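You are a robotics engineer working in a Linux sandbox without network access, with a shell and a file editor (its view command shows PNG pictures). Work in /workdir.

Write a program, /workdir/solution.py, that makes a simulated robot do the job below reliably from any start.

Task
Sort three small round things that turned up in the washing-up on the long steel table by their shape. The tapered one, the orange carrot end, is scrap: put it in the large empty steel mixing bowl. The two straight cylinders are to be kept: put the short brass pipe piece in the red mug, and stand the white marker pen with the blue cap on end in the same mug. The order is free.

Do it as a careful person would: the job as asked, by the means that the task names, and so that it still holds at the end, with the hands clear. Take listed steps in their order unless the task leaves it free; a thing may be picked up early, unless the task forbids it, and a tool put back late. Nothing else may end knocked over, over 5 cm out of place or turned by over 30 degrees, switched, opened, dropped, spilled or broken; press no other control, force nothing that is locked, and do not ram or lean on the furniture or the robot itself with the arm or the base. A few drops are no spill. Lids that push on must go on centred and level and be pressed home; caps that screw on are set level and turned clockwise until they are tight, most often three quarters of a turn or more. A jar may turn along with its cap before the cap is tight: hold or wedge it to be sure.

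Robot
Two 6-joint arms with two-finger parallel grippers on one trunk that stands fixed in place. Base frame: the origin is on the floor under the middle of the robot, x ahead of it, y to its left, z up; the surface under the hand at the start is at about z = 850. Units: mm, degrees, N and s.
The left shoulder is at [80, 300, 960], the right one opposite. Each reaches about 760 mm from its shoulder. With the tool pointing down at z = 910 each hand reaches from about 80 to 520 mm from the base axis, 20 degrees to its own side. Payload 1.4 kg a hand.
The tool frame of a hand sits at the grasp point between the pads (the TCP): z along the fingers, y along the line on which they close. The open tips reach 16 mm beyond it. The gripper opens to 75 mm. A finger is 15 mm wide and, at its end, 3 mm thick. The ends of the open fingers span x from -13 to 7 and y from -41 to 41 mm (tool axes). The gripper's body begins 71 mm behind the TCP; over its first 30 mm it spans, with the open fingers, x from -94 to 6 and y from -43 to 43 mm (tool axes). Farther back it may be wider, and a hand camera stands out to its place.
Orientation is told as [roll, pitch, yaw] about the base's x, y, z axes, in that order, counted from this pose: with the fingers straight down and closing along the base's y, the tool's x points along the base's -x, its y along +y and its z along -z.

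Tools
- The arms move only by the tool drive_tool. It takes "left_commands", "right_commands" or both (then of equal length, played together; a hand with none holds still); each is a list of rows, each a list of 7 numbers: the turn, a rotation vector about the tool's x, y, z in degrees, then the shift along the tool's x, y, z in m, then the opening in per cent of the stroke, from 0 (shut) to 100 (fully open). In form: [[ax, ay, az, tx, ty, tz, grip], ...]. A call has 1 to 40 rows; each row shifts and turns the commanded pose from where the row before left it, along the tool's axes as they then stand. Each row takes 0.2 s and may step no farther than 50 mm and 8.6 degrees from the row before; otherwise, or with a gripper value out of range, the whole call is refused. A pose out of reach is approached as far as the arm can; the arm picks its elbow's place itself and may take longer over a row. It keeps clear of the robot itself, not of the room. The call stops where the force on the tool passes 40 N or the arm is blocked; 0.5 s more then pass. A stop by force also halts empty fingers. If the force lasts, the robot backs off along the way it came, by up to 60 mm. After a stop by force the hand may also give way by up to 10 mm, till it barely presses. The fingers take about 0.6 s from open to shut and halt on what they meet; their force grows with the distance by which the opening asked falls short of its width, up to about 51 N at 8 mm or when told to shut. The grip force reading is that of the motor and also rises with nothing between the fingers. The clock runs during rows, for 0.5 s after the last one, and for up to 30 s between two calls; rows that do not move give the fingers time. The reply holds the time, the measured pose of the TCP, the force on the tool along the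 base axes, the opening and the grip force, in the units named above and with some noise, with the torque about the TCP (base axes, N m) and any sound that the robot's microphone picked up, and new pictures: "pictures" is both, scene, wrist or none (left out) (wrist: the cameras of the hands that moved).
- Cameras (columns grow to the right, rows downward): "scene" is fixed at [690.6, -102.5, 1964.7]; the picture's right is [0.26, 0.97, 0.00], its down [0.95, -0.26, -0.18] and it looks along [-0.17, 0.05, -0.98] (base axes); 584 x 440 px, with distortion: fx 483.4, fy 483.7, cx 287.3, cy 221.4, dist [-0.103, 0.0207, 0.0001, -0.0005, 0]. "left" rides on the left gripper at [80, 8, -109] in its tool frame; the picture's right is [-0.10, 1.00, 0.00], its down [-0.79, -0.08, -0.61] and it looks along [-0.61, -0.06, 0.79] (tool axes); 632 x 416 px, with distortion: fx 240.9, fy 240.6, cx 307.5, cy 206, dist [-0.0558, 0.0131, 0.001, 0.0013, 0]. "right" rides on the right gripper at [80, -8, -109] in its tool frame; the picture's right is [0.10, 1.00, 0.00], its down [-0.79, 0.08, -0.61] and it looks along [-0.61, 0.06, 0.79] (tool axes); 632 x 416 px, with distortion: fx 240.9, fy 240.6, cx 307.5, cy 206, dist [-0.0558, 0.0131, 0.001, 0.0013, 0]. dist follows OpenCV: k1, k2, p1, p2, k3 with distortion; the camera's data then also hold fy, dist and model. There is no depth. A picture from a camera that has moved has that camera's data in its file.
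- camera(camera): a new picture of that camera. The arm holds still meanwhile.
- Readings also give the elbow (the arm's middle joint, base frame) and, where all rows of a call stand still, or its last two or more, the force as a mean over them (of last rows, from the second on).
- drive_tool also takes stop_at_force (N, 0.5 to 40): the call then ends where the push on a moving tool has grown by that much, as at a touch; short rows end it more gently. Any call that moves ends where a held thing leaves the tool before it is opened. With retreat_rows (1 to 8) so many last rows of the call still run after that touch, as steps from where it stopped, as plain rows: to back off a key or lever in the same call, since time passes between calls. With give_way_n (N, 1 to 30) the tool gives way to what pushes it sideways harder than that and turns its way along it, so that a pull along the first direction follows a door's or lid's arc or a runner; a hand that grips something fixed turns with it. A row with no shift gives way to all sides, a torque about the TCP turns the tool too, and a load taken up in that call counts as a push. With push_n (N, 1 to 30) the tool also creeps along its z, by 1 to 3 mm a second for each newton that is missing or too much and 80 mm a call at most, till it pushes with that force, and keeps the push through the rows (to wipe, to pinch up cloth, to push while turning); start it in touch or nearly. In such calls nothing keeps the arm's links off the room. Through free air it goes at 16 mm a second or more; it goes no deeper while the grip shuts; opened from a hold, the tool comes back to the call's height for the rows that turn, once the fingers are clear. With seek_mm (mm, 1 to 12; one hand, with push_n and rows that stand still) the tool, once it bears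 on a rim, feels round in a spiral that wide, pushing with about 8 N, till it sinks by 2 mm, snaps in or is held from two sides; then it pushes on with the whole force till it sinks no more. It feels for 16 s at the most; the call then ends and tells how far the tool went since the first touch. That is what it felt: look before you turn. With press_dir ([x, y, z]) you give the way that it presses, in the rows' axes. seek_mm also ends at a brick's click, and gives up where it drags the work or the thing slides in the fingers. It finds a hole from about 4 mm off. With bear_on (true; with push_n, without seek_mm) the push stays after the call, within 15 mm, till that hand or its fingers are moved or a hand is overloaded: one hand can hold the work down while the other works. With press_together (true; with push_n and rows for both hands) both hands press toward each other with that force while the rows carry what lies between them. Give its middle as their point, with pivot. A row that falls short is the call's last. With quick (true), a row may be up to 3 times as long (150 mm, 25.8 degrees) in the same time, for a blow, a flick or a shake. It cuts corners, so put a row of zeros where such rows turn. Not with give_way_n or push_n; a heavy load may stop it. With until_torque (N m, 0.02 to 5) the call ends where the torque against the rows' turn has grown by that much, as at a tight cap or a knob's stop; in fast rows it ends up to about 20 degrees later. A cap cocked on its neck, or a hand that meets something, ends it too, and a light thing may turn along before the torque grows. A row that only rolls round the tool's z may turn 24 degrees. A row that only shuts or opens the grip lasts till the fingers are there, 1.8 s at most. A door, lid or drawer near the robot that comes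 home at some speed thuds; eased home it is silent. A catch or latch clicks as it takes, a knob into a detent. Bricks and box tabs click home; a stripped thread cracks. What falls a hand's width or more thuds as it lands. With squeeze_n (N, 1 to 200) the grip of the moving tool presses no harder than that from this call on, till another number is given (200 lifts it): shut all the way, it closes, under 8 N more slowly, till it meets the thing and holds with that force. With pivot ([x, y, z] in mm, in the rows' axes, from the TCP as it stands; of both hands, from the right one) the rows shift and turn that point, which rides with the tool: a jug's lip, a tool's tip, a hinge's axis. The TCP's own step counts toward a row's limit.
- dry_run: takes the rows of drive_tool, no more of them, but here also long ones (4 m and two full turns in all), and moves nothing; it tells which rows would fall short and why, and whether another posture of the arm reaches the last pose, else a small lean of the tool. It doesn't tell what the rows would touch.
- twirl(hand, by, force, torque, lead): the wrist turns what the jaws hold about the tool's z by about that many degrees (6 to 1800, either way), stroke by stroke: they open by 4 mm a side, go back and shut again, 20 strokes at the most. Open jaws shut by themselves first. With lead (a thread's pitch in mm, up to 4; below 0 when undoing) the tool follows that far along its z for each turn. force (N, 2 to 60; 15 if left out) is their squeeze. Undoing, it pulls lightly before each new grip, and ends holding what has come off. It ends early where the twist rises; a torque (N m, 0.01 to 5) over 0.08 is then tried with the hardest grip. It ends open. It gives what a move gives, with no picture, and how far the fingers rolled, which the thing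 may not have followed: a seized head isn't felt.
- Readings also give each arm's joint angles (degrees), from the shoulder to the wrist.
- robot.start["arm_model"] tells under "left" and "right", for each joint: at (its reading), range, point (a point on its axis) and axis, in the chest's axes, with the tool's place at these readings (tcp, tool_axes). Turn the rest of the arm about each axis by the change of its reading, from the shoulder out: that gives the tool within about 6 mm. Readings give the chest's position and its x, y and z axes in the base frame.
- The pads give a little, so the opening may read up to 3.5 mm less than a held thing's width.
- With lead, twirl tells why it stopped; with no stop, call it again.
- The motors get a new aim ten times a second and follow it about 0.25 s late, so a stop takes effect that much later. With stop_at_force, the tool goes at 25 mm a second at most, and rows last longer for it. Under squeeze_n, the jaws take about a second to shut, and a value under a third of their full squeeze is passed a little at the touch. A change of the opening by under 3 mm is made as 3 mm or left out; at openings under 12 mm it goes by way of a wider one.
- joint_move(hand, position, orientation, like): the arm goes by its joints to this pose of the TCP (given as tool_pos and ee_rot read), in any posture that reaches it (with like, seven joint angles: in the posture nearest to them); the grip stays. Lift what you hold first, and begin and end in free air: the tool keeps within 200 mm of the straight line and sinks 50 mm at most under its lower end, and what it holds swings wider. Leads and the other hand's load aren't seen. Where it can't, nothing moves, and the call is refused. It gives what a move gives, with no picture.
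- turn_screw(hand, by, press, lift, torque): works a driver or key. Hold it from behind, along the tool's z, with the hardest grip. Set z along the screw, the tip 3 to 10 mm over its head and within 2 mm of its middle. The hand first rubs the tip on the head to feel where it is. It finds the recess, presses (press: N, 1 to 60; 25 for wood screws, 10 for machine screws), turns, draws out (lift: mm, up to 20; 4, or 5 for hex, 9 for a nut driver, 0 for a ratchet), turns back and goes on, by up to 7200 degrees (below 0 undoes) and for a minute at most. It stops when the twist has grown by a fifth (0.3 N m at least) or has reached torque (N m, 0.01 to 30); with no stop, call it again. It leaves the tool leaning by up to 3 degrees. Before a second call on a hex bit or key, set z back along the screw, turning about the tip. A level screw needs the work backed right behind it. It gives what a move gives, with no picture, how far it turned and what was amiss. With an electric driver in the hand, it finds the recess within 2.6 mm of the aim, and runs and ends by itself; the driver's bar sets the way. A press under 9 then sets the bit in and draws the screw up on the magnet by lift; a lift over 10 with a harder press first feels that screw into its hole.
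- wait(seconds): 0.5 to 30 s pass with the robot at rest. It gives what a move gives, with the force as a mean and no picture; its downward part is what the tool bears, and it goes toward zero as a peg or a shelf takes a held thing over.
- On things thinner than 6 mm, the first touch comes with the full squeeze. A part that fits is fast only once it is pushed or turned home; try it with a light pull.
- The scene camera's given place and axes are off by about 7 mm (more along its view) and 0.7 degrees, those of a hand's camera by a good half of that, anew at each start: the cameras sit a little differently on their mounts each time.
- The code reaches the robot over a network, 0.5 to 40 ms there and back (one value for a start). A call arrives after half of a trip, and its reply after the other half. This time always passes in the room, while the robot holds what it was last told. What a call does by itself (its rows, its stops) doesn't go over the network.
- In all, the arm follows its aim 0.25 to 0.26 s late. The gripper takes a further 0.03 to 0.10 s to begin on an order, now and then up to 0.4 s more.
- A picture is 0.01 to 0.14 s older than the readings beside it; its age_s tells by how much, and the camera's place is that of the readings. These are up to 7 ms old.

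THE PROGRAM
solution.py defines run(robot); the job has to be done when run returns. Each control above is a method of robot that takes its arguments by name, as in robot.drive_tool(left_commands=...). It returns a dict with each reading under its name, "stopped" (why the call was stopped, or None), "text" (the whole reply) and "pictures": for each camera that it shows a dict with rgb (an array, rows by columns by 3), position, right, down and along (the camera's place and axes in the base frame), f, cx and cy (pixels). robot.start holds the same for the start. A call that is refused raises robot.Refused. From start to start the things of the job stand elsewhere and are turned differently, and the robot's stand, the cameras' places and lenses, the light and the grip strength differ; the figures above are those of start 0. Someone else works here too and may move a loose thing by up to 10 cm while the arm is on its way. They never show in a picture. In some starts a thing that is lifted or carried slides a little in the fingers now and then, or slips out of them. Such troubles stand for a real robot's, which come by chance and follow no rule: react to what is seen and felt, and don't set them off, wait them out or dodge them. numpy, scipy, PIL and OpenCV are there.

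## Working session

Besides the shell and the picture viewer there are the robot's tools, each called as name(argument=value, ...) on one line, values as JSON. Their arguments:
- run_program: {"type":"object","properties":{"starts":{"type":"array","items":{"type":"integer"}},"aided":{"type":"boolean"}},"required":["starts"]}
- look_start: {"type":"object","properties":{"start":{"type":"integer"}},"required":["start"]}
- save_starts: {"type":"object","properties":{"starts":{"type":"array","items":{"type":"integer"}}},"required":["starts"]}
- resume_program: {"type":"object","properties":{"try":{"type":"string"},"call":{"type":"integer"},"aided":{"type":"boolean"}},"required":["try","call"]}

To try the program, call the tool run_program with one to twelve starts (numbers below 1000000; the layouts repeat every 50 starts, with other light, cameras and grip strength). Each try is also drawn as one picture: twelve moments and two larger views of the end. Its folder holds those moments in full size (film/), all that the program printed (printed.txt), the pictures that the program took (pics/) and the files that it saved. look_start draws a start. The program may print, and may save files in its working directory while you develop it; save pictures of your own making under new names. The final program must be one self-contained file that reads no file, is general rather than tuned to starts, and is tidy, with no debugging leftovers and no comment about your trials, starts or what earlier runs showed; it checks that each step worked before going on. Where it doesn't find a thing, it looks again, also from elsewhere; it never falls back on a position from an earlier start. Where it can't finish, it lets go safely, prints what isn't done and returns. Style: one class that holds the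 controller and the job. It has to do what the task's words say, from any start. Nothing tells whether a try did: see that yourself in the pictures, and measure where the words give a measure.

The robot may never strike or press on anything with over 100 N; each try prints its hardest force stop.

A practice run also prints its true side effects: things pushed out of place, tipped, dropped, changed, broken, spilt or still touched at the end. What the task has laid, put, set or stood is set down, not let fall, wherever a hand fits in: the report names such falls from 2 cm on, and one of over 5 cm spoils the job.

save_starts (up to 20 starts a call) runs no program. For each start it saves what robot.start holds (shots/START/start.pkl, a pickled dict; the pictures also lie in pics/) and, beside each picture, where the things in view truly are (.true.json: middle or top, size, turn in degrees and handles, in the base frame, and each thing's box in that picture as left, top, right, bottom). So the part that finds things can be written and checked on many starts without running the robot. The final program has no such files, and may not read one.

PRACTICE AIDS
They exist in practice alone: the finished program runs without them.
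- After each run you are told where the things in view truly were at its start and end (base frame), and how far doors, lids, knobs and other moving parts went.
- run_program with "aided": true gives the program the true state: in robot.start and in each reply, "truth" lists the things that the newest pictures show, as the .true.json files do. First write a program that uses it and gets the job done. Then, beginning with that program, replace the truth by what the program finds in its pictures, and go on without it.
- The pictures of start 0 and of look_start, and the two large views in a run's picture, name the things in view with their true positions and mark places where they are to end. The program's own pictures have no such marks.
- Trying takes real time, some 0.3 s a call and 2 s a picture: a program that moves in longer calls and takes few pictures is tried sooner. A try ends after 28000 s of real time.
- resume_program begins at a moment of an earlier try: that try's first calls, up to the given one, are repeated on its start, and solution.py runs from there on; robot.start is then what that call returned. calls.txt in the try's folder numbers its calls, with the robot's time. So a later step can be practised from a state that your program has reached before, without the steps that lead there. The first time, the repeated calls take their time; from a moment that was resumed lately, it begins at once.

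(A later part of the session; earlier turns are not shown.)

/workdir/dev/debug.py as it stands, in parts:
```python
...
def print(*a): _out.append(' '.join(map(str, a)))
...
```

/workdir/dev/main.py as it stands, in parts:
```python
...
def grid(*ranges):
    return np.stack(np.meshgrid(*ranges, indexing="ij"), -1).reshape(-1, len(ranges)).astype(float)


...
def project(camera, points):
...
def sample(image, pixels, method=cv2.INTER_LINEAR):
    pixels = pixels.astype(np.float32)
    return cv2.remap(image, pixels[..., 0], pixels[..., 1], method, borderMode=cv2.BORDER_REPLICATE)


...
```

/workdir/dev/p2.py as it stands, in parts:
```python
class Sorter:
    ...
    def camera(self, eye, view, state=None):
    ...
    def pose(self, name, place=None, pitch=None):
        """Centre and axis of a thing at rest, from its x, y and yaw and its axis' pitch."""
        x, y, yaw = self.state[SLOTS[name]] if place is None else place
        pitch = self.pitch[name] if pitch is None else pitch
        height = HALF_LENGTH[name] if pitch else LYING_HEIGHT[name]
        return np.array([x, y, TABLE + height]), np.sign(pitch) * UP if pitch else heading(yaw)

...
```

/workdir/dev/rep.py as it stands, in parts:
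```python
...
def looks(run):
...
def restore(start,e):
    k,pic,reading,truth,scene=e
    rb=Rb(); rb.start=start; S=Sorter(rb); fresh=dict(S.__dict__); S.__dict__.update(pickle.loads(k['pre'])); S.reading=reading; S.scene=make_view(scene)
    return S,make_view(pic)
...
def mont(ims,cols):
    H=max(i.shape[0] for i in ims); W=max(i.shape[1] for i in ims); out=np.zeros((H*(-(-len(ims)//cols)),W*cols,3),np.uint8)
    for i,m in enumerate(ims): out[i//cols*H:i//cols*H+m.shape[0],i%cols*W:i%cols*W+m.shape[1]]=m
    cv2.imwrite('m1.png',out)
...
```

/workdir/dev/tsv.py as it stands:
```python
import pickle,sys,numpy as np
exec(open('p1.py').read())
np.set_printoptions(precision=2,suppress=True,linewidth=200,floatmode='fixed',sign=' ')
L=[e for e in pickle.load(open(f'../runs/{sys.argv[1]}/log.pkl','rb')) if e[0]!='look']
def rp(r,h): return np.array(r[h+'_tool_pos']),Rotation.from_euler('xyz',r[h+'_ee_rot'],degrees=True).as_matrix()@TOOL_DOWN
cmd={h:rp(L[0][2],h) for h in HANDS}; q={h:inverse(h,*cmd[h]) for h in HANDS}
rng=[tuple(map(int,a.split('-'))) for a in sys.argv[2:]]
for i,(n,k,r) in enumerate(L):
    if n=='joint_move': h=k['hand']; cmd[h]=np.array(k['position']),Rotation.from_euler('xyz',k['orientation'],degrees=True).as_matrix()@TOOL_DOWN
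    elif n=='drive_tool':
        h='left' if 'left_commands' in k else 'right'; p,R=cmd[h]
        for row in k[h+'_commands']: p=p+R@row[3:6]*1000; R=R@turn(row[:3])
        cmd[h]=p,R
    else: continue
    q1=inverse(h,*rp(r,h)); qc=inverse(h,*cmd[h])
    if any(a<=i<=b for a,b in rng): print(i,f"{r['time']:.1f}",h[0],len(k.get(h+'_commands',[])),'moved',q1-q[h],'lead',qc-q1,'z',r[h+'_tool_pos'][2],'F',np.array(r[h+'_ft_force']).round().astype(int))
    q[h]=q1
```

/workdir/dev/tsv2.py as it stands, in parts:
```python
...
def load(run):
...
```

```bash
cd /workdir/dev && cat ../runs/009_start4/out.txt | cut -c1-230
```

```text
[0] t=0 look scene gone=[] carrot[ -8.5 -12.6] mug[ -7.6 -10.9] pen[ -7.4 -10.1] pipe[ -8.1 -11.6] (0.5s)
    route left n=33 clear=[151. 158. 138. 117.  98.  79.  62.  61.  69.  79.  62.] (0.1s)
    route right n=78 clear=[84. 75. 66. 59. 52. 47. 43. 37. 43. 61. 55. 51.] (0.1s)
[18] t=42 look scene gone=[] carrot[ -8.6 -12.4] mug[ -7.8 -10.7] pen[ -7.5 -10. ] pipe[ -8.2 -11.5] (0.6s)
[19] opening left 35 -> 35.0 f=0.0
[21] opening left 75 -> 75.0 f=0.0
mount left [ 3.  -4.8 -1.6]
[23] opening right 35 -> 35.0 f=0.1
[25] opening right 75 -> 75.0 f=0.1
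mount right [-0.6 -2.  -1. ]
[27] opening right 75 -> 75.0 f=0.1
    route right n=70 clear=[ 48.  38.  34.  61.  41. 119. 143. 124. 102.  88.] (0.1s)
[30] t=67 look right gone=[] carrot[-4.2 -5.2] mug[-3.9 -4.1] pen[-3.2 -3.5] pipe[-3.8 -5. ] (0.7s)
    route right n=78 clear=[ 79. 113. 135. 146. 152. 129.  95.  70.  56.  76.  44.  52.] (0.1s)
[34] opening left 75 -> 75.0 f=0.0
    route left n=52 clear=[ 62.  57.  53.  80. 114. 152. 180. 167. 154. 144. 133.] (0.1s)
[37] t=98 look left gone=[] carrot[-3.5 -4.7] mug[-3.5 -4.2] pen[-3.3 -3.9] pipe[-3.2 -4.6] (0.7s)
    route left n=52 clear=[127. 140. 157. 167. 181. 145. 108.  75.  49.  62.  61.] (0.1s)
[41] t=111 look scene gone=[] carrot[-3.9 -5.3] mug[-3.6 -4.2] pen[-3.1 -3.7] pipe[-3.3 -4.6] (0.6s)
[41] PLAN (1.6s)
[42] opening left 52 -> 51.9 f=0.1
[42] APPROACH left pipe->mug sc=13.7 p=[497.8 105.7 892.8] az=-60 tilt=42 way=[-15.4  26.7  57.2] q=[-17.  26.  98.  21. -28.  31.] op=52.0
    route left n=44 clear=[ 55.  52.  61.  84. 109. 138. 150. 129. 116.  97.  66.] (0.1s)
    glide n=1 miss=[-1.8 -1.3  0.2] rot=[ 0.1  0.3 -0.3] F=[2.6, 0.6, 0.8]
[46] t=126 look left gone=[] carrot[-3.9 -4. ] mug[-4.3 -3.9] pen[-4. -3.] pipe[-3.4 -4.2] (0.7s)
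    glide n=2 miss=[-0.9 -1.   0.3] rot=[-0.  -0.2 -0.2] F=[-2.3, 1.1, 1.8]
[49] t=130 look left gone=[] carrot[-3.8 -4.4] mug[-4.3 -4.1] pen[-4.1 -3.4] pipe[-3.4 -4.2] (0.7s)
    glide n=3 miss=[ 0.1 -0.2 -0.8] rot=[ 0.1 -0.1  0.1] F=[0.1, 0.3, 1.1]
[53] t=134 look left gone=[] carrot[-3.7 -4.3] mug[-4.2 -4.1] pen[-4.  -3.4] pipe[-3.3 -4.2] (0.8s)
    glide n=3 miss=[ 1.3 -0.4  0.4] rot=[-0.1 -0.3  0. ] F=[3.2, -0.5, -0.5]
  -> True
[57] opening left 0 -> 21.6 f=42.8
[61] t=145 look left gone=[] carrot[-4.1 -4.1] mug[-4.3 -3.9] pen[-4.1 -2.9] | held c=[12.3  0.  18.9] ax=[-68.6  -0.7 -72.8] sup=0.69 op=21.6 err=[-3.  -3.7 -1.2] true=[486. 131. 928.] (0.4s)
[61] APPROACH left mug-> sc=-3.0 p=[615.2  85.4 923.7] az=-24 tilt=40 way=[ 0.  0. 70.] q=[-20.  49.  55.  35.  -3.  -1.] op=None
    route left n=50 clear=[62. 42. 38. 42. 49. 56. 62. 51. 43. 28.] (0.1s)
Setback: the left hand is held up
[66] APPROACH left mug-> sc=-2.4 p=[615.9  87.6 923.7] az=-12 tilt=40 way=[-13.2   2.8  68.7] q=[-22.  49.  54.  36.   6. -11.] op=None
    route left n=13 clear=[24. 24. 24. 24. 24. 24. 24. 24. 25. 25. 26. 26. 26.] (0.1s)
    glide n=1 miss=[0.8 1.2 2.2] rot=[-0.3 -0.5  0.1] F=[-0.3, 0.2, -1.5]
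[69] t=165 look left gone=[] mug[-3.6 -3.6] | held c=[12.7  0.  19.2] ax=[-67.6  -0.2 -73.7] sup=0.59 op=21.6 err=[-2.7 -3.6 -0.8] true=[607.  95. 964.] (0.7s)
    glide n=4 miss=[-0.6 -1.8  2.5] rot=[0.1 0.1 0.1] F=[2.0, -0.5, 1.8]
[74] t=172 look left gone=[] mug[-3.7 -4.2] | held c=[12.7  0.  19.2] ax=[-67.6  -0.2 -73.7] sup=0.20 op=21.6 err=[-3.3 -4.3 -1. ] true=[617.  92. 932.] (0.7s)
Setback: the left hand does not get to its place
[85] APPROACH left mug-> sc=-1.2 p=[615.9  85.1 924. ] az=-24 tilt=40 way=[-12.3   5.5  68.7] q=[-20.  49.  53.  36.  -3.  -1.] op=None
    route left n=8 clear=[26. 26. 26. 26. 26. 26. 26. 26.] (0.1s)
    glide n=1 miss=[-1.1 -0.5 -0.7] rot=[ 0.   0.  -0.1] F=[-13.0, 5.6, -5.9]
[88] t=191 look left gone=[] mug[-3.5 -3.6] | held c=[12.8 -0.  19.1] ax=[-67.1   0.2 -74.1] sup=0.61 op=21.6 err=[-2.9 -3.6 -1.7] true=[607.  91. 971.] (0.4s)
    glide n=2 miss=[ 0.5 -0.6 -0.2] rot=[0.1 0.1 0. ] F=[5.0, -2.6, 2.2]
[91] t=194 look left gone=[] carrot[-2.8 -3.2] mug[-3.6 -3.8] | held c=[12.8 -0.  19.1] ax=[-67.1   0.2 -74.1] sup=0.21 op=21.6 err=[-3.4 -4.  -0.5] true=[617.  90. 929.] (0.8s)
    glide n=3 miss=[-0.2  0.2 -0.6] rot=[0.1 0.1 0. ] F=[-7.2, 2.4, -2.5]
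[95] t=198 look left gone=[] carrot[-2.9 -3. ] mug[-3.7 -3.8] | held c=[12.8 -0.  19.1] ax=[-67.1   0.2 -74.1] sup=0.00 op=21.6 err=[-2.6 -4.2 -0.4] true=[621.  89. 901.] (0.8s)
    glide n=1 miss=[ 0.7 -0.2 -0.6] rot=[-0.1 -0.  -0.2] F=[13.1, -4.7, 2.6]
  -> True
[97] opening left 29 -> 28.6 f=0.1
[102] t=207 look left gone=[] mug[-4.8 -3.9] (0.3s)
    route left n=64 clear=[ 38.  46.  54.  66.  87. 114. 137. 108.  78.  53.  54.] (0.1s)
[106] t=222 look scene gone=[] carrot[-3.8 -4.3] mug[-4. -4.] pen[-3.4 -3.1] (0.4s)
[106] PLAN (1.2s)
[107] opening right 55 -> 55.0 f=0.1
[107] APPROACH right carrot->bowl sc=41.6 p=[508.4  36.1 878.4] az=-12 tilt=36 way=[-26.    5.5  59.3] q=[ 42.  56.  47.  52. -27.  48.] op=55.0
    route right n=105 clear=[ 59.  53.  51.  75. 116. 100. 110.  84.  74.  67.  54.] (0.1s)
    glide n=1 miss=[-0.6 -0.4  1.2] rot=[-0.2  0.2 -0.3] F=[-1.3, -2.5, 0.5]
[112] t=250 look right gone=[] carrot[-3.8 -3.3] mug[-4.3 -3.9] pen[-3.1 -3.4] (0.6s)
    glide n=2 miss=[-0.5  0.2 -3.1] rot=[-0.1  0.  -0. ] F=[0.6, 0.5, 2.3]
[115] t=253 look right gone=[] carrot[-4.  -3.3] mug[-4.5 -4.3] pen[-3.2 -3.7] (0.6s)
    glide n=3 miss=[-0.7  0.3 -1.2] rot=[-0.2  0.2  0.3] F=[-2.1, -1.5, 0.4]
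[119] t=258 look right gone=[] carrot[-3.8 -3. ] mug[-4.5 -3.8] pen[-3.3 -3.5] (0.7s)
    glide n=1 miss=[ 0.3  0.6 -0. ] rot=[-0.3 -0.  -0.1] F=[-6.2, -5.2, -0.1]
  -> True
[121] opening right 0 -> 31.5 f=14.1
[126] t=268 look right gone=[] mug[-4.5 -3.9] pen[-3.3 -3.5] | held c=[5.1 0.  9.5] ax=[-59.8   0.5 -80.2] sup=0.91 op=31.5 err=[-4.  -3.1 -0.7] true=[489.  43. 928.] (0.4s)
[126] APPROACH right None-> sc=19.2 p=[ 595.2 -253.8  882.5] az=36 tilt=30 way=[ 0.  0. 70.] q=[  2.  48.  60.  45.  18. -30.] op=None
    route right n=83 clear=[64. 59. 55. 64. 54. 39. 57. 51. 49. 42. 34.] (0.1s)
    glide n=1 miss=[ 0.2 -1.3 -3.2] rot=[-0.2  0.2 -0. ] F=[-6.0, -0.3, -2.6]
[131] t=288 look right gone=['pen'] | held c=[5.2 0.1 9.3] ax=[-60.4   1.1 -79.7] sup=0.81 op=31.5 err=[-3.8 -5.5 -3.3] true=[ 599. -249.  942.] (0.2s)
    glide n=2 miss=[-0.7  0.3  0.5] rot=[0.2 0.1 0.1] F=[7.3, 0.9, 1.8]
[134] t=291 look right gone=['pen'] | held c=[5.  0.2 9.1] ax=[-61.1   0.6 -79.2] sup=0.99 op=31.5 err=[-3.5 -4.2 -2.3] true=[ 598. -249.  903.] (0.2s)
    glide n=3 miss=[ 0.2 -0.4 -1. ] rot=[ 0.1  0.2 -0.2] F=[4.6, -0.4, -0.1]
[138] t=295 look right gone=[] | held c=[5.1 0.1 8.9] ax=[-61.9   0.4 -78.5] sup=0.82 op=31.5 err=[-3.7 -4.1 -1.8] true=[ 599. -250.  873.] (0.1s)
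    glide n=3 miss=[-0.  -0.3  0.8] rot=[-0.1 -0.2  0.2] F=[-6.2, 1.0, -0.5]
  -> True
[142] opening right 48 -> 47.5 f=0.1
[147] t=305 look right gone=['pen'] carrot[-4.  -3.6] (0.3s)
Setback: no clear way for the right arm
    route right n=88 clear=[31. 60. 87. 66. 42. 22.  9. 21. 41. 43. 50.] (0.1s)
[152] t=326 look scene gone=[] carrot[-3.8 -4.9] mug[-4.2 -3.8] pen[-3.3 -3.2] (0.5s)
[152] PLAN (0.4s)
[153] opening left 66 -> 66.4 f=0.0
[153] APPROACH left pen->mug sc=25.9 p=[521.2 242.2 868.3] az=-262 tilt=-18 way=[-1.9 13.4 63.6] q=[  6.  43.  75.  59. -19. -97.] op=66.0
    route left n=73 clear=[ 60.  61.  43.  40.  36.  53.  74.  99. 101.  74.  54.] (0.1s)
    glide n=1 miss=[ 1.5 -0.2  1.9] rot=[-0.1 -0.1  0. ] F=[2.7, 1.4, 1.1]
[157] t=346 look left gone=[] pen[-3.1 -3.5] (0.5s)
    glide n=2 miss=[-1.6 -1.  -2.2] rot=[-0.1  0.5  0.1] F=[0.4, 1.1, 1.1]
[160] t=349 look left gone=[] pen[-2.9 -3.6] (0.5s)
    glide n=2 miss=[ 0.2  1.  -0.6] rot=[ 0.  -0.2 -0.1] F=[0.1, 1.3, 1.8]
[163] t=352 look left gone=[] pen[-3.  -3.6] (0.6s)
    glide n=4 miss=[-0.9 -0.  -0.4] rot=[ 0.   0.2 -0.1] F=[-0.7, -0.1, 1.2]
  -> True
[168] opening left 0 -> 23.1 f=26.8
[172] t=365 look left gone=[] | held c=[42.8  0.  22.6] ax=[-95.1   0.  -30.9] sup=0.19 op=23.1 err=[-6.9  3.4 -0.2] true=[533. 205. 924.] (0.7s)
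[172] APPROACH left mug-> sc=20.4 p=[603.7  90.9 971.1] az=-36 tilt=60 way=[ 17.7 -12.8 102.7] q=[-16.  30.  86.   3. -18.   6.] op=None
    route left n=64 clear=[ 44.  50.  66.  86. 108. 100.  88.  77.  61.  55.  43.] (0.2s)
    glide n=1 miss=[-1.1  1.   2.9] rot=[-0.2 -0.5  0.1] F=[6.7, -1.5, 1.9]
[176] t=381 look left gone=[] | held c=[42.8  0.  22.6] ax=[-95.1   0.  -30.9] sup=0.21 op=22.9 err=[-1.8 -3.1  5.8] true=[ 621.   83. 1022.] (0.7s)
[177] t=381 look scene gone=[] carrot[-3.9 -5. ] | held c=[42.8  0.  22.6] ax=[-95.1   0.  -30.9] sup=0.21 op=22.9 err=[-1.8 -3.   5.8] true=[ 621.   83. 1022.] (0.2s)
    glide n=8 miss=[ 0.7 -0.5  5.8] rot=[-0.1 -0.8 -0.1] F=[5.2, -1.7, 2.1]
[186] t=393 look left gone=[] mug[-3.5 -3. ] | held c=[42.8  0.  22.6] ax=[-95.1   0.  -30.9] sup=0.23 op=22.7 err=[-1.2 -2.4  4.7] true=[611.  88. 964.] (1.0s)
Setback: the left hand is held up
[190] APPROACH left mug-> sc=21.3 p=[574.5  90.2 969.9] az=24 tilt=76 way=[ -6.7  -3.  104.7] q=[-35.  31.  94. -12.  55. -26.] op=None
    route left n=48 clear=[31. 35. 33. 30. 30. 30. 30. 29. 28. 27. 26. 23.] (0.3s)
    glide n=1 miss=[-1.1 -0.6 -3.6] rot=[0.4 0.6 0.1] F=[-0.5, 0.7, -1.8]
[194] t=411 look left gone=[] | held c=[44.4 -1.8 15.8] ax=[-99.8  -0.2   6.4] sup=0.36 op=22.7 err=[-9.5 -6.3  6.6] true=[ 581.   94. 1018.] (0.7s)
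[195] t=411 look scene gone=[] carrot[-3.8 -5. ] mug[-3.8 -3.6] | held c=[44.4 -1.8 15.8] ax=[-99.8  -0.2   6.4] sup=0.36 op=22.7 err=[-9.6 -6.3  6.7] true=[ 581.   94. 1018.] (0.3s)
  -> False
[195] APPROACH left mug-> sc=25.3 p=[599.6  98.1 969. ] az=-42 tilt=80 way=[ 18.3 -16.8 102. ] q=[-12.  28. 108. -36. -30.   2.] op=None
    route left n=53 clear=[17. 19. 26. 36. 44. 46. 45. 39. 35. 38. 28.] (0.2s)
    glide n=1 miss=[-0.3 -0.7 -0.5] rot=[0.  0.1 0. ] F=[2.9, -1.5, 0.7]
[200] t=427 look left gone=[] | held c=[45.9 -3.1 22.3] ax=[-98.5   0.5 -17.3] sup=0.67 op=22.7 err=[-4.2 -3.1  4.4] true=[ 630.   72. 1017.] (0.7s)
[201] t=427 look scene gone=[] carrot[-3.7 -5.1] | held c=[45.9 -3.1 22.3] ax=[-98.5   0.5 -17.3] sup=0.67 op=22.7 err=[-4.2 -3.1  4.4] true=[ 630.   72. 1017.] (0.2s)
  -> False
[201] APPROACH left mug-> sc=22.9 p=[596.9  86.  973.6] az=-54 tilt=68 way=[ 13.3 -17.4 102.7] q=[-12.  31.  89.  -3. -39.  15.] op=None
    route left n=24 clear=[15. 15. 15. 15. 15. 16. 17. 18. 19. 20. 21. 21.] (0.1s)
    glide n=1 miss=[-1.  -1.1  1. ] rot=[ 0.1 -0.1 -0.5] F=[0.4, -0.7, 1.9]
[205] t=436 look left gone=[] | held c=[46.1 -2.9 22.6] ax=[-98.4   1.  -17.7] sup=0.78 op=22.4 err=[-6.  -6.1  1.1] true=[ 615.   69. 1025.] (0.2s)
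[206] t=436 look scene gone=[] carrot[-3.7 -5.1] | held c=[46.1 -2.9 22.6] ax=[-98.4   1.  -17.7] sup=0.78 op=22.4 err=[-6.  -6.1  1.1] true=[ 615.   69. 1025.] (0.2s)
    glide n=4 miss=[ 1.2 -0.6  3.2] rot=[-0.3 -0.7 -0.1] F=[6.8, -1.1, 1.2]
[211] t=442 look left gone=[] mug[-3.2 -3.5] | held c=[46.1 -2.9 22.4] ax=[-98.5   0.9 -17.4] sup=0.64 op=22.4 err=[-5.1 -4.5  1.9] true=[608.  78. 964.] (0.4s)
Setback: the left hand is held up
[215] APPROACH left mug-> sc=24.4 p=[595.3  98.5 973.7] az=-78 tilt=72 way=[  4.  -14.1 104. ] q=[ -6.  44.  66.  24. -65.  40.] op=None
    route left n=31 clear=[23. 24. 25. 26. 26. 26. 26. 26. 26. 25. 25.] (0.2s)
    glide n=1 miss=[-2.9 -0.2 -5.7] rot=[0.6 1.6 0.4] F=[-2.2, 0.0, -2.1]
[218] t=456 look left gone=[] | held c=[46.1 -2.9 22.5] ax=[-98.5   0.7 -17.4] sup=0.57 op=22.4 err=[-3.9 -5.9  5.6] true=[ 598.   83. 1016.] (0.7s)
[219] t=456 look scene gone=[] carrot[-3.6 -5.2] mug[-3.6 -3.8] | held c=[46.1 -2.9 22.5] ax=[-98.5   0.7 -17.4] sup=0.57 op=22.4 err=[-4.1 -6.   4.7] true=[ 598.   83. 1017.] (0.3s)
    glide n=3 miss=[ 0.9 -0.   1.7] rot=[-0.3 -0.3 -0.4] F=[0.4, -1.1, -0.6]
[223] t=461 look left gone=[] mug[-3.9 -3.8] | held c=[46.1 -2.9 22.4] ax=[-98.5   0.8 -17.1] sup=0.46 op=22.4 err=[-6.1 -2.9  1.8] true=[603.  88. 964.] (0.9s)
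Setback: the left hand is held up
[227] APPROACH left mug-> sc=23.6 p=[583.5 102.8 971.1] az=-66 tilt=84 way=[ -2.1   6.7 104.8] q=[ -5.  34. 100. -34. -60.   7.] op=None
    route left n=49 clear=[25. 27. 29. 30. 30. 30. 30. 30. 29. 29. 28. 25. 21.] (0.2s)
    glide n=1 miss=[ 3.5 -0.7  3.1] rot=[ 0.2 -1.2  0.1] F=[0.7, -0.2, -2.7]
[231] t=480 look left gone=[] | held c=[45.9 -2.8 22.4] ax=[-98.6   0.4 -16.6] sup=0.38 op=22.4 err=[-5.9 -2.2  2.3] true=[ 596.   94. 1029.] (0.7s)
[232] t=480 look scene gone=[] carrot[-3.5 -5.2] mug[-4.1 -4. ] | held c=[45.9 -2.8 22.4] ax=[-98.6   0.4 -16.6] sup=0.38 op=22.4 err=[-6.  -3.2  2.3] true=[ 596.   95. 1029.] (0.3s)
    glide n=4 miss=[-0.2 -0.2 -0.4] rot=[ 0.2 -0.2 -0.1] F=[0.5, 0.7, 1.6]
[237] t=486 look left gone=[] | held c=[45.9 -2.8 22.4] ax=[-98.6   0.4 -16.6] sup=0.26 op=22.4 err=[-7.  -5.8  2.6] true=[594.  94. 962.] (0.8s)
[238] t=486 look scene gone=[] carrot[-3.6 -5.3] mug[-4.1 -4.1] | held c=[45.9 -2.8 22.4] ax=[-98.6   0.4 -16.6] sup=0.26 op=22.4 err=[-7.  -5.8  2.6] true=[594.  94. 962.] (0.3s)
Setback: the left hand is held up
[244] APPROACH left mug-> sc=22.8 p=[597.3 102.9 973.6] az=24 tilt=68 way=[ 20.5   9.6 102.5] q=[-31.  35.  81.   8.  48. -32.] op=None
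    route left n=69 clear=[21. 29. 37. 45. 40. 37. 33. 28. 24. 22. 21. 20.] (0.2s)
    glide n=2 miss=[ 0.1 -0.4  2.8] rot=[-0.1 -0.   0. ] F=[-0.6, 0.9, -1.7]
[249] t=513 look left gone=[] | held c=[46.  -2.7 22. ] ax=[-98.5   0.4 -17.2] sup=0.76 op=22.4 err=[-4.1 -4.2  3. ] true=[ 626.  115. 1025.] (0.2s)
[250] t=513 look scene gone=[] carrot[-3.6 -5.3] | held c=[46.  -2.7 22. ] ax=[-98.5   0.4 -17.2] sup=0.76 op=22.4 err=[-4.1 -4.2  3. ] true=[ 626.  115. 1025.] (0.2s)
    glide n=3 miss=[ 0.3  1.2 -0.2] rot=[ 0.1 -0.  -0. ] F=[6.4, -2.8, 0.8]
[254] t=518 look left gone=[] mug[-4.1 -3.2] | held c=[46.2 -2.7 21.6] ax=[-98.6   0.  -16.8] sup=0.62 op=22.4 err=[-4.8 -5.8  2.7] true=[614. 113. 959.] (0.4s)
    glide n=7 miss=[ 1.  -1.1  2.4] rot=[-0.2 -0.5  0. ] F=[1.0, -0.2, 3.3]
[262] t=527 look left gone=[] mug[-4.1 -3.4] | held c=[46.2 -2.7 21.6] ax=[-98.6   0.  -16.8] sup=0.21 op=22.4 err=[-4.5 -5.5  2.4] true=[607. 106. 924.] (1.0s)
    glide n=6 miss=[0.7 0.3 2.9] rot=[-0.2 -0.6  0.4] F=[-2.9, 2.3, 3.3]
  -> True
[269] opening left 38 -> 38.5 f=0.0
[274] t=543 look left gone=[] mug[-4.3 -3.4] (0.3s)
    route left n=59 clear=[ 48.  36.  61. 105. 126. 138. 154. 123.  91.  65.  44.  53.] (0.1s)
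[278] t=557 look scene gone=[] carrot[-3.6 -5.3] mug[-3.9 -3.1] (0.3s)
```

```bash
cd /workdir/dev && python3 tsv.py 009_start4 43-57 62-102 | cut -c1-190
```

```text
43 123.3 l 40 moved [-44.67  38.03 -18.11  17.10 -26.34  30.32] lead [-0.06  0.87 -1.26  0.94 -0.33  0.57] z 974.6 F [-2  0  0]
44 124.9 l 5 moved [-4.04  4.25 -2.75  2.31 -2.73  3.31] lead [-0.40  0.62 -0.55  0.41 -0.14  0.30] z 957.6 F [-5  2 -1]
45 126.2 l 4 moved [-0.38 -0.12  0.04  0.47 -0.32  0.35] lead [-0.13 -0.61  0.65 -1.03 -0.05  0.16] z 957.7 F [ 3  1  1]
47 128.2 l 4 moved [-0.66  1.56  2.10 -4.67  0.23 -0.66] lead [-0.32  0.96  0.01 -0.23  0.20 -0.19] z 941.1 F [ 1  0  2]
48 129.5 l 4 moved [-1.04  2.18  0.89 -3.50  0.54 -0.88] lead [-0.13  1.10 -0.12 -0.18  0.15 -0.22] z 924.7 F [-2  1  2]
50 131.6 l 4 moved [-0.73  2.22  0.04 -1.60  0.32 -0.60] lead [-0.02  0.71  0.09 -0.78  0.22 -0.30] z 909.7 F [-2  2  0]
51 132.9 l 4 moved [-0.36  1.63  0.13 -3.06  0.30 -1.06] lead [-0.10  0.85  0.05 -0.11  0.34  0.01] z 901.3 F [ 0  1  1]
52 134.2 l 4 moved [-0.11  0.06  0.17  0.22  0.32  0.11] lead [-0.01  0.82 -0.12  0.72  0.12  0.34] z 899.2 F [ 0  0  1]
54 136.3 l 4 moved [ 0.15  0.03 -0.28  1.13 -0.31  0.35] lead [-0.02  0.82 -0.68  0.09  0.00  0.09] z 898.9 F [-4  1  0]
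55 137.7 l 4 moved [-0.06  0.39 -0.51 -0.52  0.17 -0.11] lead [ 0.04  0.43 -0.23 -0.29  0.06 -0.16] z 899.6 F [-2  2  0]
56 139.0 l 4 moved [ 0.05 -0.36  0.42 -0.38 -0.10 -0.11] lead [-0.01 -0.65  0.07  0.08 -0.04 -0.12] z 900.8 F [ 3  0  0]
57 140.9 l 3 moved [-0.06 -0.08  0.11 -0.03  0.01 -0.12] lead [ 0.05 -0.57 -0.04  0.11 -0.04  0.00] z 900.9 F [ 2 -1 -1]
62 153.9 l 40 moved [ -4.12  26.21 -53.46  17.86  19.02 -27.25] lead [-0.05  0.96 -1.49  0.39  0.06 -0.31] z 1022.6 F [-10   3  -5]
63 156.6 l 11 moved [ -2.08   9.16 -10.60   3.64   7.57  -7.30] lead [-0.16  1.83 -3.17  1.32  0.22 -0.34] z 990.3 F [-2  0 -1]
64 157.9 l 4 moved [-0.04  0.64 -0.58  0.92  0.04 -0.42] lead [-0.16  1.89 -3.40  1.42  0.27 -0.07] z 985.6 F [ 2  0  1]
65 159.2 l 4 moved [-0.05  0.83 -0.11  0.60  0.16  0.25] lead [-0.13  1.31 -3.29  1.19  0.17  0.32] z 976.7 F [-7  2 -4]
66 160.6 l 4 moved [-0.05 -0.90 -3.03  0.03 -0.48  0.08] lead [-0.08 -0.55 -0.26 -0.37 -0.06 -0.27] z 1004.7 F [ 6 -2  2]
67 164.0 l 14 moved [ -1.69  -6.63  14.95  -5.96   9.17 -10.67] lead [-0.10 -0.96 -0.33 -0.40  0.22 -0.23] z 988.9 F [12 -4  4]
68 165.3 l 4 moved [ 0.22 -0.90  0.42 -0.78 -0.07  0.00] lead [ 0.05 -0.26 -1.40  0.35  0.31 -0.22] z 996.7 F [ 0  0 -2]
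70 167.6 l 5 moved [-0.08  1.37  2.82 -2.73 -0.03  0.15] lead [ 0.32  0.34  0.65 -1.18 -0.52  0.37] z 970.9 F [ 9 -3  2]
71 168.9 l 4 moved [ 0.31 -0.40  4.84 -5.42 -1.00  0.46] lead [ 0.30 -0.45 -0.73 -0.32 -0.11  0.11] z 955.0 F [ 1  0  0]
72 170.2 l 4 moved [ 0.15 -0.25 -2.09  2.04  0.09 -0.21] lead [ 0.18 -0.20 -0.18 -0.36  0.44 -0.26] z 966.8 F [-3  1 -2]
73 171.5 l 4 moved [-0.34  0.55 -0.21 -0.59  0.45 -0.28] lead [ 0.11  0.37  0.79 -1.45  0.15 -0.01] z 964.0 F [ 2  0  2]
75 173.6 l 4 moved [ 0.27  0.55  4.17 -4.39 -0.42 -0.01] lead [ 0.02  0.33 -1.01  0.12  0.14 -0.22] z 940.7 F [ 2 -1  2]
76 174.9 l 4 moved [-0.06  0.47 -0.19 -0.72  0.33  0.04] lead [-0.01  0.46  0.54 -1.16  0.15  0.21] z 938.9 F [-1  0  1]
77 176.2 l 4 moved [-0.05  0.04  1.56 -1.19 -0.01 -0.04] lead [ 0.01  0.48 -0.32 -0.60 -0.02  0.26] z 930.8 F [ 1  0  1]
78 177.5 l 4 moved [-0.03 -0.11 -0.18  0.50 -0.05  0.09] lead [ 0.05  0.61 -0.85 -0.10 -0.00  0.18] z 932.0 F [-2  1 -1]
79 178.8 l 4 moved [-0.03  0.51 -1.47  0.14  0.11 -0.03] lead [ 0.08  0.21  0.35 -1.04 -0.12  0.19] z 936.2 F [-3  1  0]
80 180.2 l 4 moved [ 0.06 -0.05  0.32 -0.37  0.05 -0.01] lead [ 0.09 -0.76  0.62 -0.92 -0.17  0.20] z 935.4 F [ 6 -4  2]
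81 181.5 l 4 moved [ 0.03 -0.08  1.55 -0.85 -0.01 -0.01] lead [ 0.07 -0.90 -0.40 -0.05 -0.28  0.21] z 927.8 F [ 7 -5  0]
82 182.9 l 4 moved [ 0.07 -0.75 -1.04  2.67 -0.19 -0.25] lead [-0.13 -1.08 -1.39  0.68 -0.04 -0.05] z 936.4 F [-5  2 -5]
83 184.2 l 4 moved [-0.17 -1.31 -4.94  5.23  0.11  0.05] lead [-0.13 -0.57 -0.57 -0.36  0.25  0.30] z 970.4 F [ 9 -4  2]
84 185.5 l 4 moved [-0.00 -0.13 -3.53  3.06 -0.01  0.25] lead [-0.23  0.71 -0.77  0.08  0.33  0.08] z 988.0 F [-5  3 -3]
85 186.8 l 4 moved [-0.08  0.59 -4.99  4.60 -0.05 -0.02] lead [-0.30  0.90 -1.08  0.29  0.45 -0.32] z 1004.3 F [-9  4 -4]
86 189.3 l 9 moved [ 1.58 -0.89  1.35 -1.46 -8.57 10.17] lead [ 0.18 -0.05 -0.86 -0.02 -0.31  0.39] z 1007.4 F [ 5 -2  0]
87 190.6 l 4 moved [ 0.01  0.29  0.10  0.53 -0.09  0.29] lead [ 0.24  1.17 -1.78  0.59 -0.28  0.29] z 1002.7 F [-13   6  -6]
89 192.3 l 4 moved [ 0.02  0.21  5.10 -4.71  0.11  0.08] lead [ 0.31 -0.65 -0.39 -0.54 -0.40  0.34] z 977.9 F [12 -6  3]
90 193.6 l 4 moved [ 0.14  0.48  3.22 -4.19  0.01  0.11] lead [ 0.36  0.67  0.29 -0.87 -0.41  0.38] z 961.3 F [ 5 -3  2]
92 195.8 l 4 moved [ 0.04  0.48  2.65 -3.03 -0.03  0.03] lead [ 0.33  0.75 -0.20 -0.50 -0.44  0.37] z 945.7 F [ 0  0  1]
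93 197.1 l 4 moved [ 0.01  0.35  2.49 -2.73 -0.07  0.08] lead [ 0.36  1.01 -0.90 -0.21 -0.51  0.32] z 931.8 F [ 2 -1  2]
94 198.4 l 4 moved [ 0.01  0.37 -0.93  0.56 -0.00  0.00] lead [ 0.35  0.81 -1.20  0.28 -0.57  0.29] z 933.0 F [-7  2 -2]
96 200.6 l 4 moved [ 0.03 -0.17  0.46 -0.59 -0.29  0.10] lead [ 0.28 -0.72 -0.26 -0.27 -0.32  0.20] z 933.0 F [13 -5  3]
97 201.9 l 3 moved [ 0.07 -0.00 -0.08  0.18 -0.18 -0.02] lead [ 0.21 -0.72 -0.17 -0.46 -0.14  0.22] z 933.2 F [ 5 -2  1]
98 203.2 l 4 moved [ 0.12 -0.53 -3.01  3.25  0.42  0.09] lead [ 0.21 -1.07 -0.51  0.25  0.07  0.23] z 951.2 F [-1 -1 -3]
99 204.5 l 4 moved [-0.30 -1.14 -2.66  3.59 -0.17 -0.15] lead [-0.10 -0.83 -0.21  0.04 -0.47 -0.22] z 972.2 F [-2  0 -3]
100 205.8 l 4 moved [ 0.35 -0.35 -3.10  3.56 -0.20  0.11] lead [ 0.15 -0.62 -0.36  0.09 -0.25 -0.31] z 988.1 F [-2  1 -3]
101 207.1 l 4 moved [-0.32  0.32 -3.72  3.40  0.28 -0.09] lead [-0.02  1.08 -1.27  0.94  0.16 -0.23] z 1001.5 F [-8  3 -3]
```

```bash
cd /workdir/dev && cat rep.py && cat > tm.py <<'E'
import sys; sys.argv=['x','009_start4']
exec(open('rep.py').read().split("if __name__")[0])
E
python3 - <<'E'
import pickle,numpy as np
L=pickle.load(open('/workdir/runs/009_start4/log.pkl','rb'))
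C=[e for e in L if e[0]!='look']
for i in (95,102,106,152,274,278):
    for t in C[i][2].get('truth') or []:
        if t['name'] in('brass nipple','mug','marker pen'): print(i,{k:v for k,v in t.items() if k not in('box',)})
E
```

```text
import pickle,sys,numpy as np
exec(open('main.py').read())
np.set_printoptions(precision=1,suppress=True,linewidth=200)
class Rb: pass
def looks(run):
    L=pickle.load(open(f'../runs/{run}/log.pkl','rb')); n=-1; out={}; scene=None
    for name,k,r in L:
        if name=='look': out[n]=(k,pic.get(k['eye']),reading,truth,scene); continue
        n+=1
        if 'left_tool_pos' in r: reading=r
        if r.get('pictures'):
            pic=r['pictures']; truth={t['name']:t for t in r.get('truth') or []}; scene=pic.get('scene',scene)
    return L[0][2],out
def restore(start,e):
    k,pic,reading,truth,scene=e
    rb=Rb(); rb.start=start; S=Sorter(rb); fresh=dict(S.__dict__); S.__dict__.update(pickle.loads(k['pre'])); S.reading=reading; S.scene=make_view(scene)
    return S,make_view(pic)
def overlay(S,eye,view,sc=3,box=None,extra={}):
    im=cv2.resize(view['rgb'].clip(0,255).astype(np.uint8)[...,::-1],None,fx=sc,fy=sc,interpolation=cv2.INTER_CUBIC); cam=S.camera(eye,view)
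    poses={n:S.pose(n) for n in S.pitch}
    if S.held: poses[S.held['name']]=S.held_pose()
    poses.update(extra)
    for n,p in poses.items():
        for col,pts,o in S.unhidden(eye,view,cam,n,outline(cam,n,*p)):
            for u in project(cam,pts): cv2.circle(im,tuple(((u+.5)*sc).astype(int)),1,(0,255,0),-1)
    if box is not None: x,y,w,h=[int(v*sc) for v in box]; im=im[max(y,0):max(y,0)+h,max(x,0):max(x,0)+w]
    return im
def mont(ims,cols):
    H=max(i.shape[0] for i in ims); W=max(i.shape[1] for i in ims); out=np.zeros((H*(-(-len(ims)//cols)),W*cols,3),np.uint8)
    for i,m in enumerate(ims): out[i//cols*H:i//cols*H+m.shape[0],i%cols*W:i%cols*W+m.shape[1]]=m
    cv2.imwrite('m1.png',out)
if __name__=='__main__':
    ims=[]; cache_={}
    for a in sys.argv[1:]:
        if '_' in a: run=a; start,E=looks(run); continue
        S,view=restore(start,E[int(a)]); k=E[int(a)][0]; r=S.look(k['eye'],k['wanted'],view); print(a,r,S.held and {x:S.held.get(x) for x in('centre','axis','support')})
        if k['eye']=='scene':
            u=project(S.camera('scene',view),S.pose('mug')[0] if 'mug' in S.pitch else np.array([S.front+100,50,850.])); im=overlay(S,'scene',view,4,(u[0]-70,u[1]-60,140,120))
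        else: im=overlay(S,k['eye'],view,1.5,(120,0,380,320))
        cv2.putText(im,a,(5,20),0,.7,(0,255,255),2); ims.append(im)
    mont(ims,3)
95 {'name': 'brass nipple', 'centre': [621.0, 89.0, 901.0], 'size': [32.0, 28.0, 40.0], 'yaw': 53.0, 'tilt': 2, 'foot_top_z': [881.0, 922.0]}
95 {'name': 'mug', 'centre': [611.0, 77.0, 896.0], 'size': [112.0, 78.0, 92.0], 'yaw': -84.0, 'tilt': 0, 'foot_top_z': [850.0, 942.0]}
95 {'name': 'marker pen', 'centre': [552.0, 207.0, 859.0], 'size': [133.0, 24.0, 21.0], 'yaw': 128.0, 'tilt': 23, 'foot_top_z': [844.0, 874.0]}
102 {'name': 'brass nipple', 'centre': [612.0, 92.0, 877.0], 'size': [32.0, 28.0, 40.0], 'yaw': 51.0, 'tilt': 0, 'foot_top_z': [857.0, 897.0]}
102 {'name': 'mug', 'centre': [612.0, 76.0, 896.0], 'size': [112.0, 78.0, 92.0], 'yaw': -85.0, 'tilt': 0, 'foot_top_z': [850.0, 942.0]}
102 {'name': 'marker pen', 'centre': [552.0, 207.0, 859.0], 'size': [133.0, 24.0, 21.0], 'yaw': 128.0, 'tilt': 23, 'foot_top_z': [844.0, 874.0]}
106 {'name': 'brass nipple', 'centre': [612.0, 92.0, 877.0], 'size': [32.0, 28.0, 40.0], 'yaw': 51.0, 'tilt': 0, 'foot_top_z': [857.0, 897.0]}
106 {'name': 'mug', 'centre': [612.0, 76.0, 896.0], 'size': [112.0, 78.0, 92.0], 'yaw': -85.0, 'tilt': 0, 'foot_top_z': [850.0, 942.0]}
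106 {'name': 'marker pen', 'centre': [552.0, 207.0, 859.0], 'size': [133.0, 24.0, 21.0], 'yaw': 128.0, 'tilt': 23, 'foot_top_z': [844.0, 874.0]}
152 {'name': 'brass nipple', 'centre': [612.0, 92.0, 877.0], 'size': [32.0, 28.0, 40.0], 'yaw': 51.0, 'tilt': 0, 'foot_top_z': [857.0, 897.0]}
152 {'name': 'mug', 'centre': [612.0, 76.0, 896.0], 'size': [112.0, 78.0, 92.0], 'yaw': -85.0, 'tilt': 0, 'foot_top_z': [850.0, 942.0]}
152 {'name': 'marker pen', 'centre': [552.0, 207.0, 859.0], 'size': [133.0, 24.0, 21.0], 'yaw': 128.0, 'tilt': 23, 'foot_top_z': [844.0, 874.0]}
274 {'name': 'mug', 'centre': [612.0, 75.0, 896.0], 'size': [112.0, 78.0, 92.0], 'yaw': -85.0, 'tilt': 0, 'foot_top_z': [850.0, 942.0]}
274 {'name': 'marker pen', 'centre': [617.0, 101.0, 920.0], 'size': [133.0, 24.0, 21.0], 'yaw': 14.0, 'tilt': 66, 'foot_top_z': [855.0, 986.0]}
278 {'name': 'brass nipple', 'centre': [625.0, 87.0, 877.0], 'size': [32.0, 28.0, 40.0], 'yaw': 58.0, 'tilt': 0, 'foot_top_z': [857.0, 897.0]}
278 {'name': 'mug', 'centre': [612.0, 75.0, 896.0], 'size': [112.0, 78.0, 92.0], 'yaw': -85.0, 'tilt': 0, 'foot_top_z': [850.0, 942.0]}
278 {'name': 'marker pen', 'centre': [617.0, 101.0, 920.0], 'size': [133.0, 24.0, 21.0], 'yaw': 14.0, 'tilt': 66, 'foot_top_z': [855.0, 986.0]}
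```

```bash
cd /workdir/dev && cat > tm.py <<'E'
exec(open('rep.py').read().split("if __name__")[0])
start,E=looks('009_start4'); ims=[]
for i in (41,106,152,278):
    S,view=restore(start,E[i]); cam=S.camera('scene',view); m=S.pose('mug')[0]
    g=grid(np.arange(-44,45,1.),np.arange(-44,45,1.),[0]).reshape(89,89,3)+[m[0],m[1],890]
    px=project(cam,g); rgb=sample(view['rgb'],px); b=sample(view['maps']['brass'].astype(np.float32),px)
    ims.append(cv2.resize(np.hstack([(rgb*1.8).clip(0,255)[...,::-1],np.repeat((b*5).clip(0,255)[...,None],3,2)]).astype(np.uint8),None,fx=3,fy=3))
    print(i,rgb[44,20:70:4].round().astype(int).tolist())
mont(ims,2)
E
python3 tm.py
```

```text
41 [[51, 18, 17], [50, 20, 17], [53, 23, 22], [49, 23, 21], [45, 20, 21], [41, 20, 22], [40, 18, 20], [38, 17, 18], [36, 17, 17], [36, 17, 17], [30, 13, 12], [29, 14, 13], [27, 12, 11]]
106 [[31, 9, 8], [29, 9, 4], [39, 18, 9], [66, 47, 24], [58, 43, 19], [16, 7, 1], [10, 4, 0], [46, 34, 13], [65, 49, 22], [39, 24, 11], [23, 11, 6], [17, 9, 6], [20, 13, 13]]
152 [[28, 9, 8], [31, 12, 10], [41, 18, 10], [73, 51, 29], [56, 40, 18], [12, 2, 0], [7, 2, 0], [42, 31, 8], [64, 49, 22], [36, 19, 6], [22, 10, 5], [19, 12, 9], [24, 15, 16]]
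278 [[31, 8, 8], [31, 10, 9], [31, 14, 10], [42, 28, 16], [37, 21, 10], [45, 30, 26], [73, 64, 66], [106, 102, 105], [109, 105, 108], [89, 84, 85], [35, 28, 30], [15, 6, 7], [22, 11, 12]]
```

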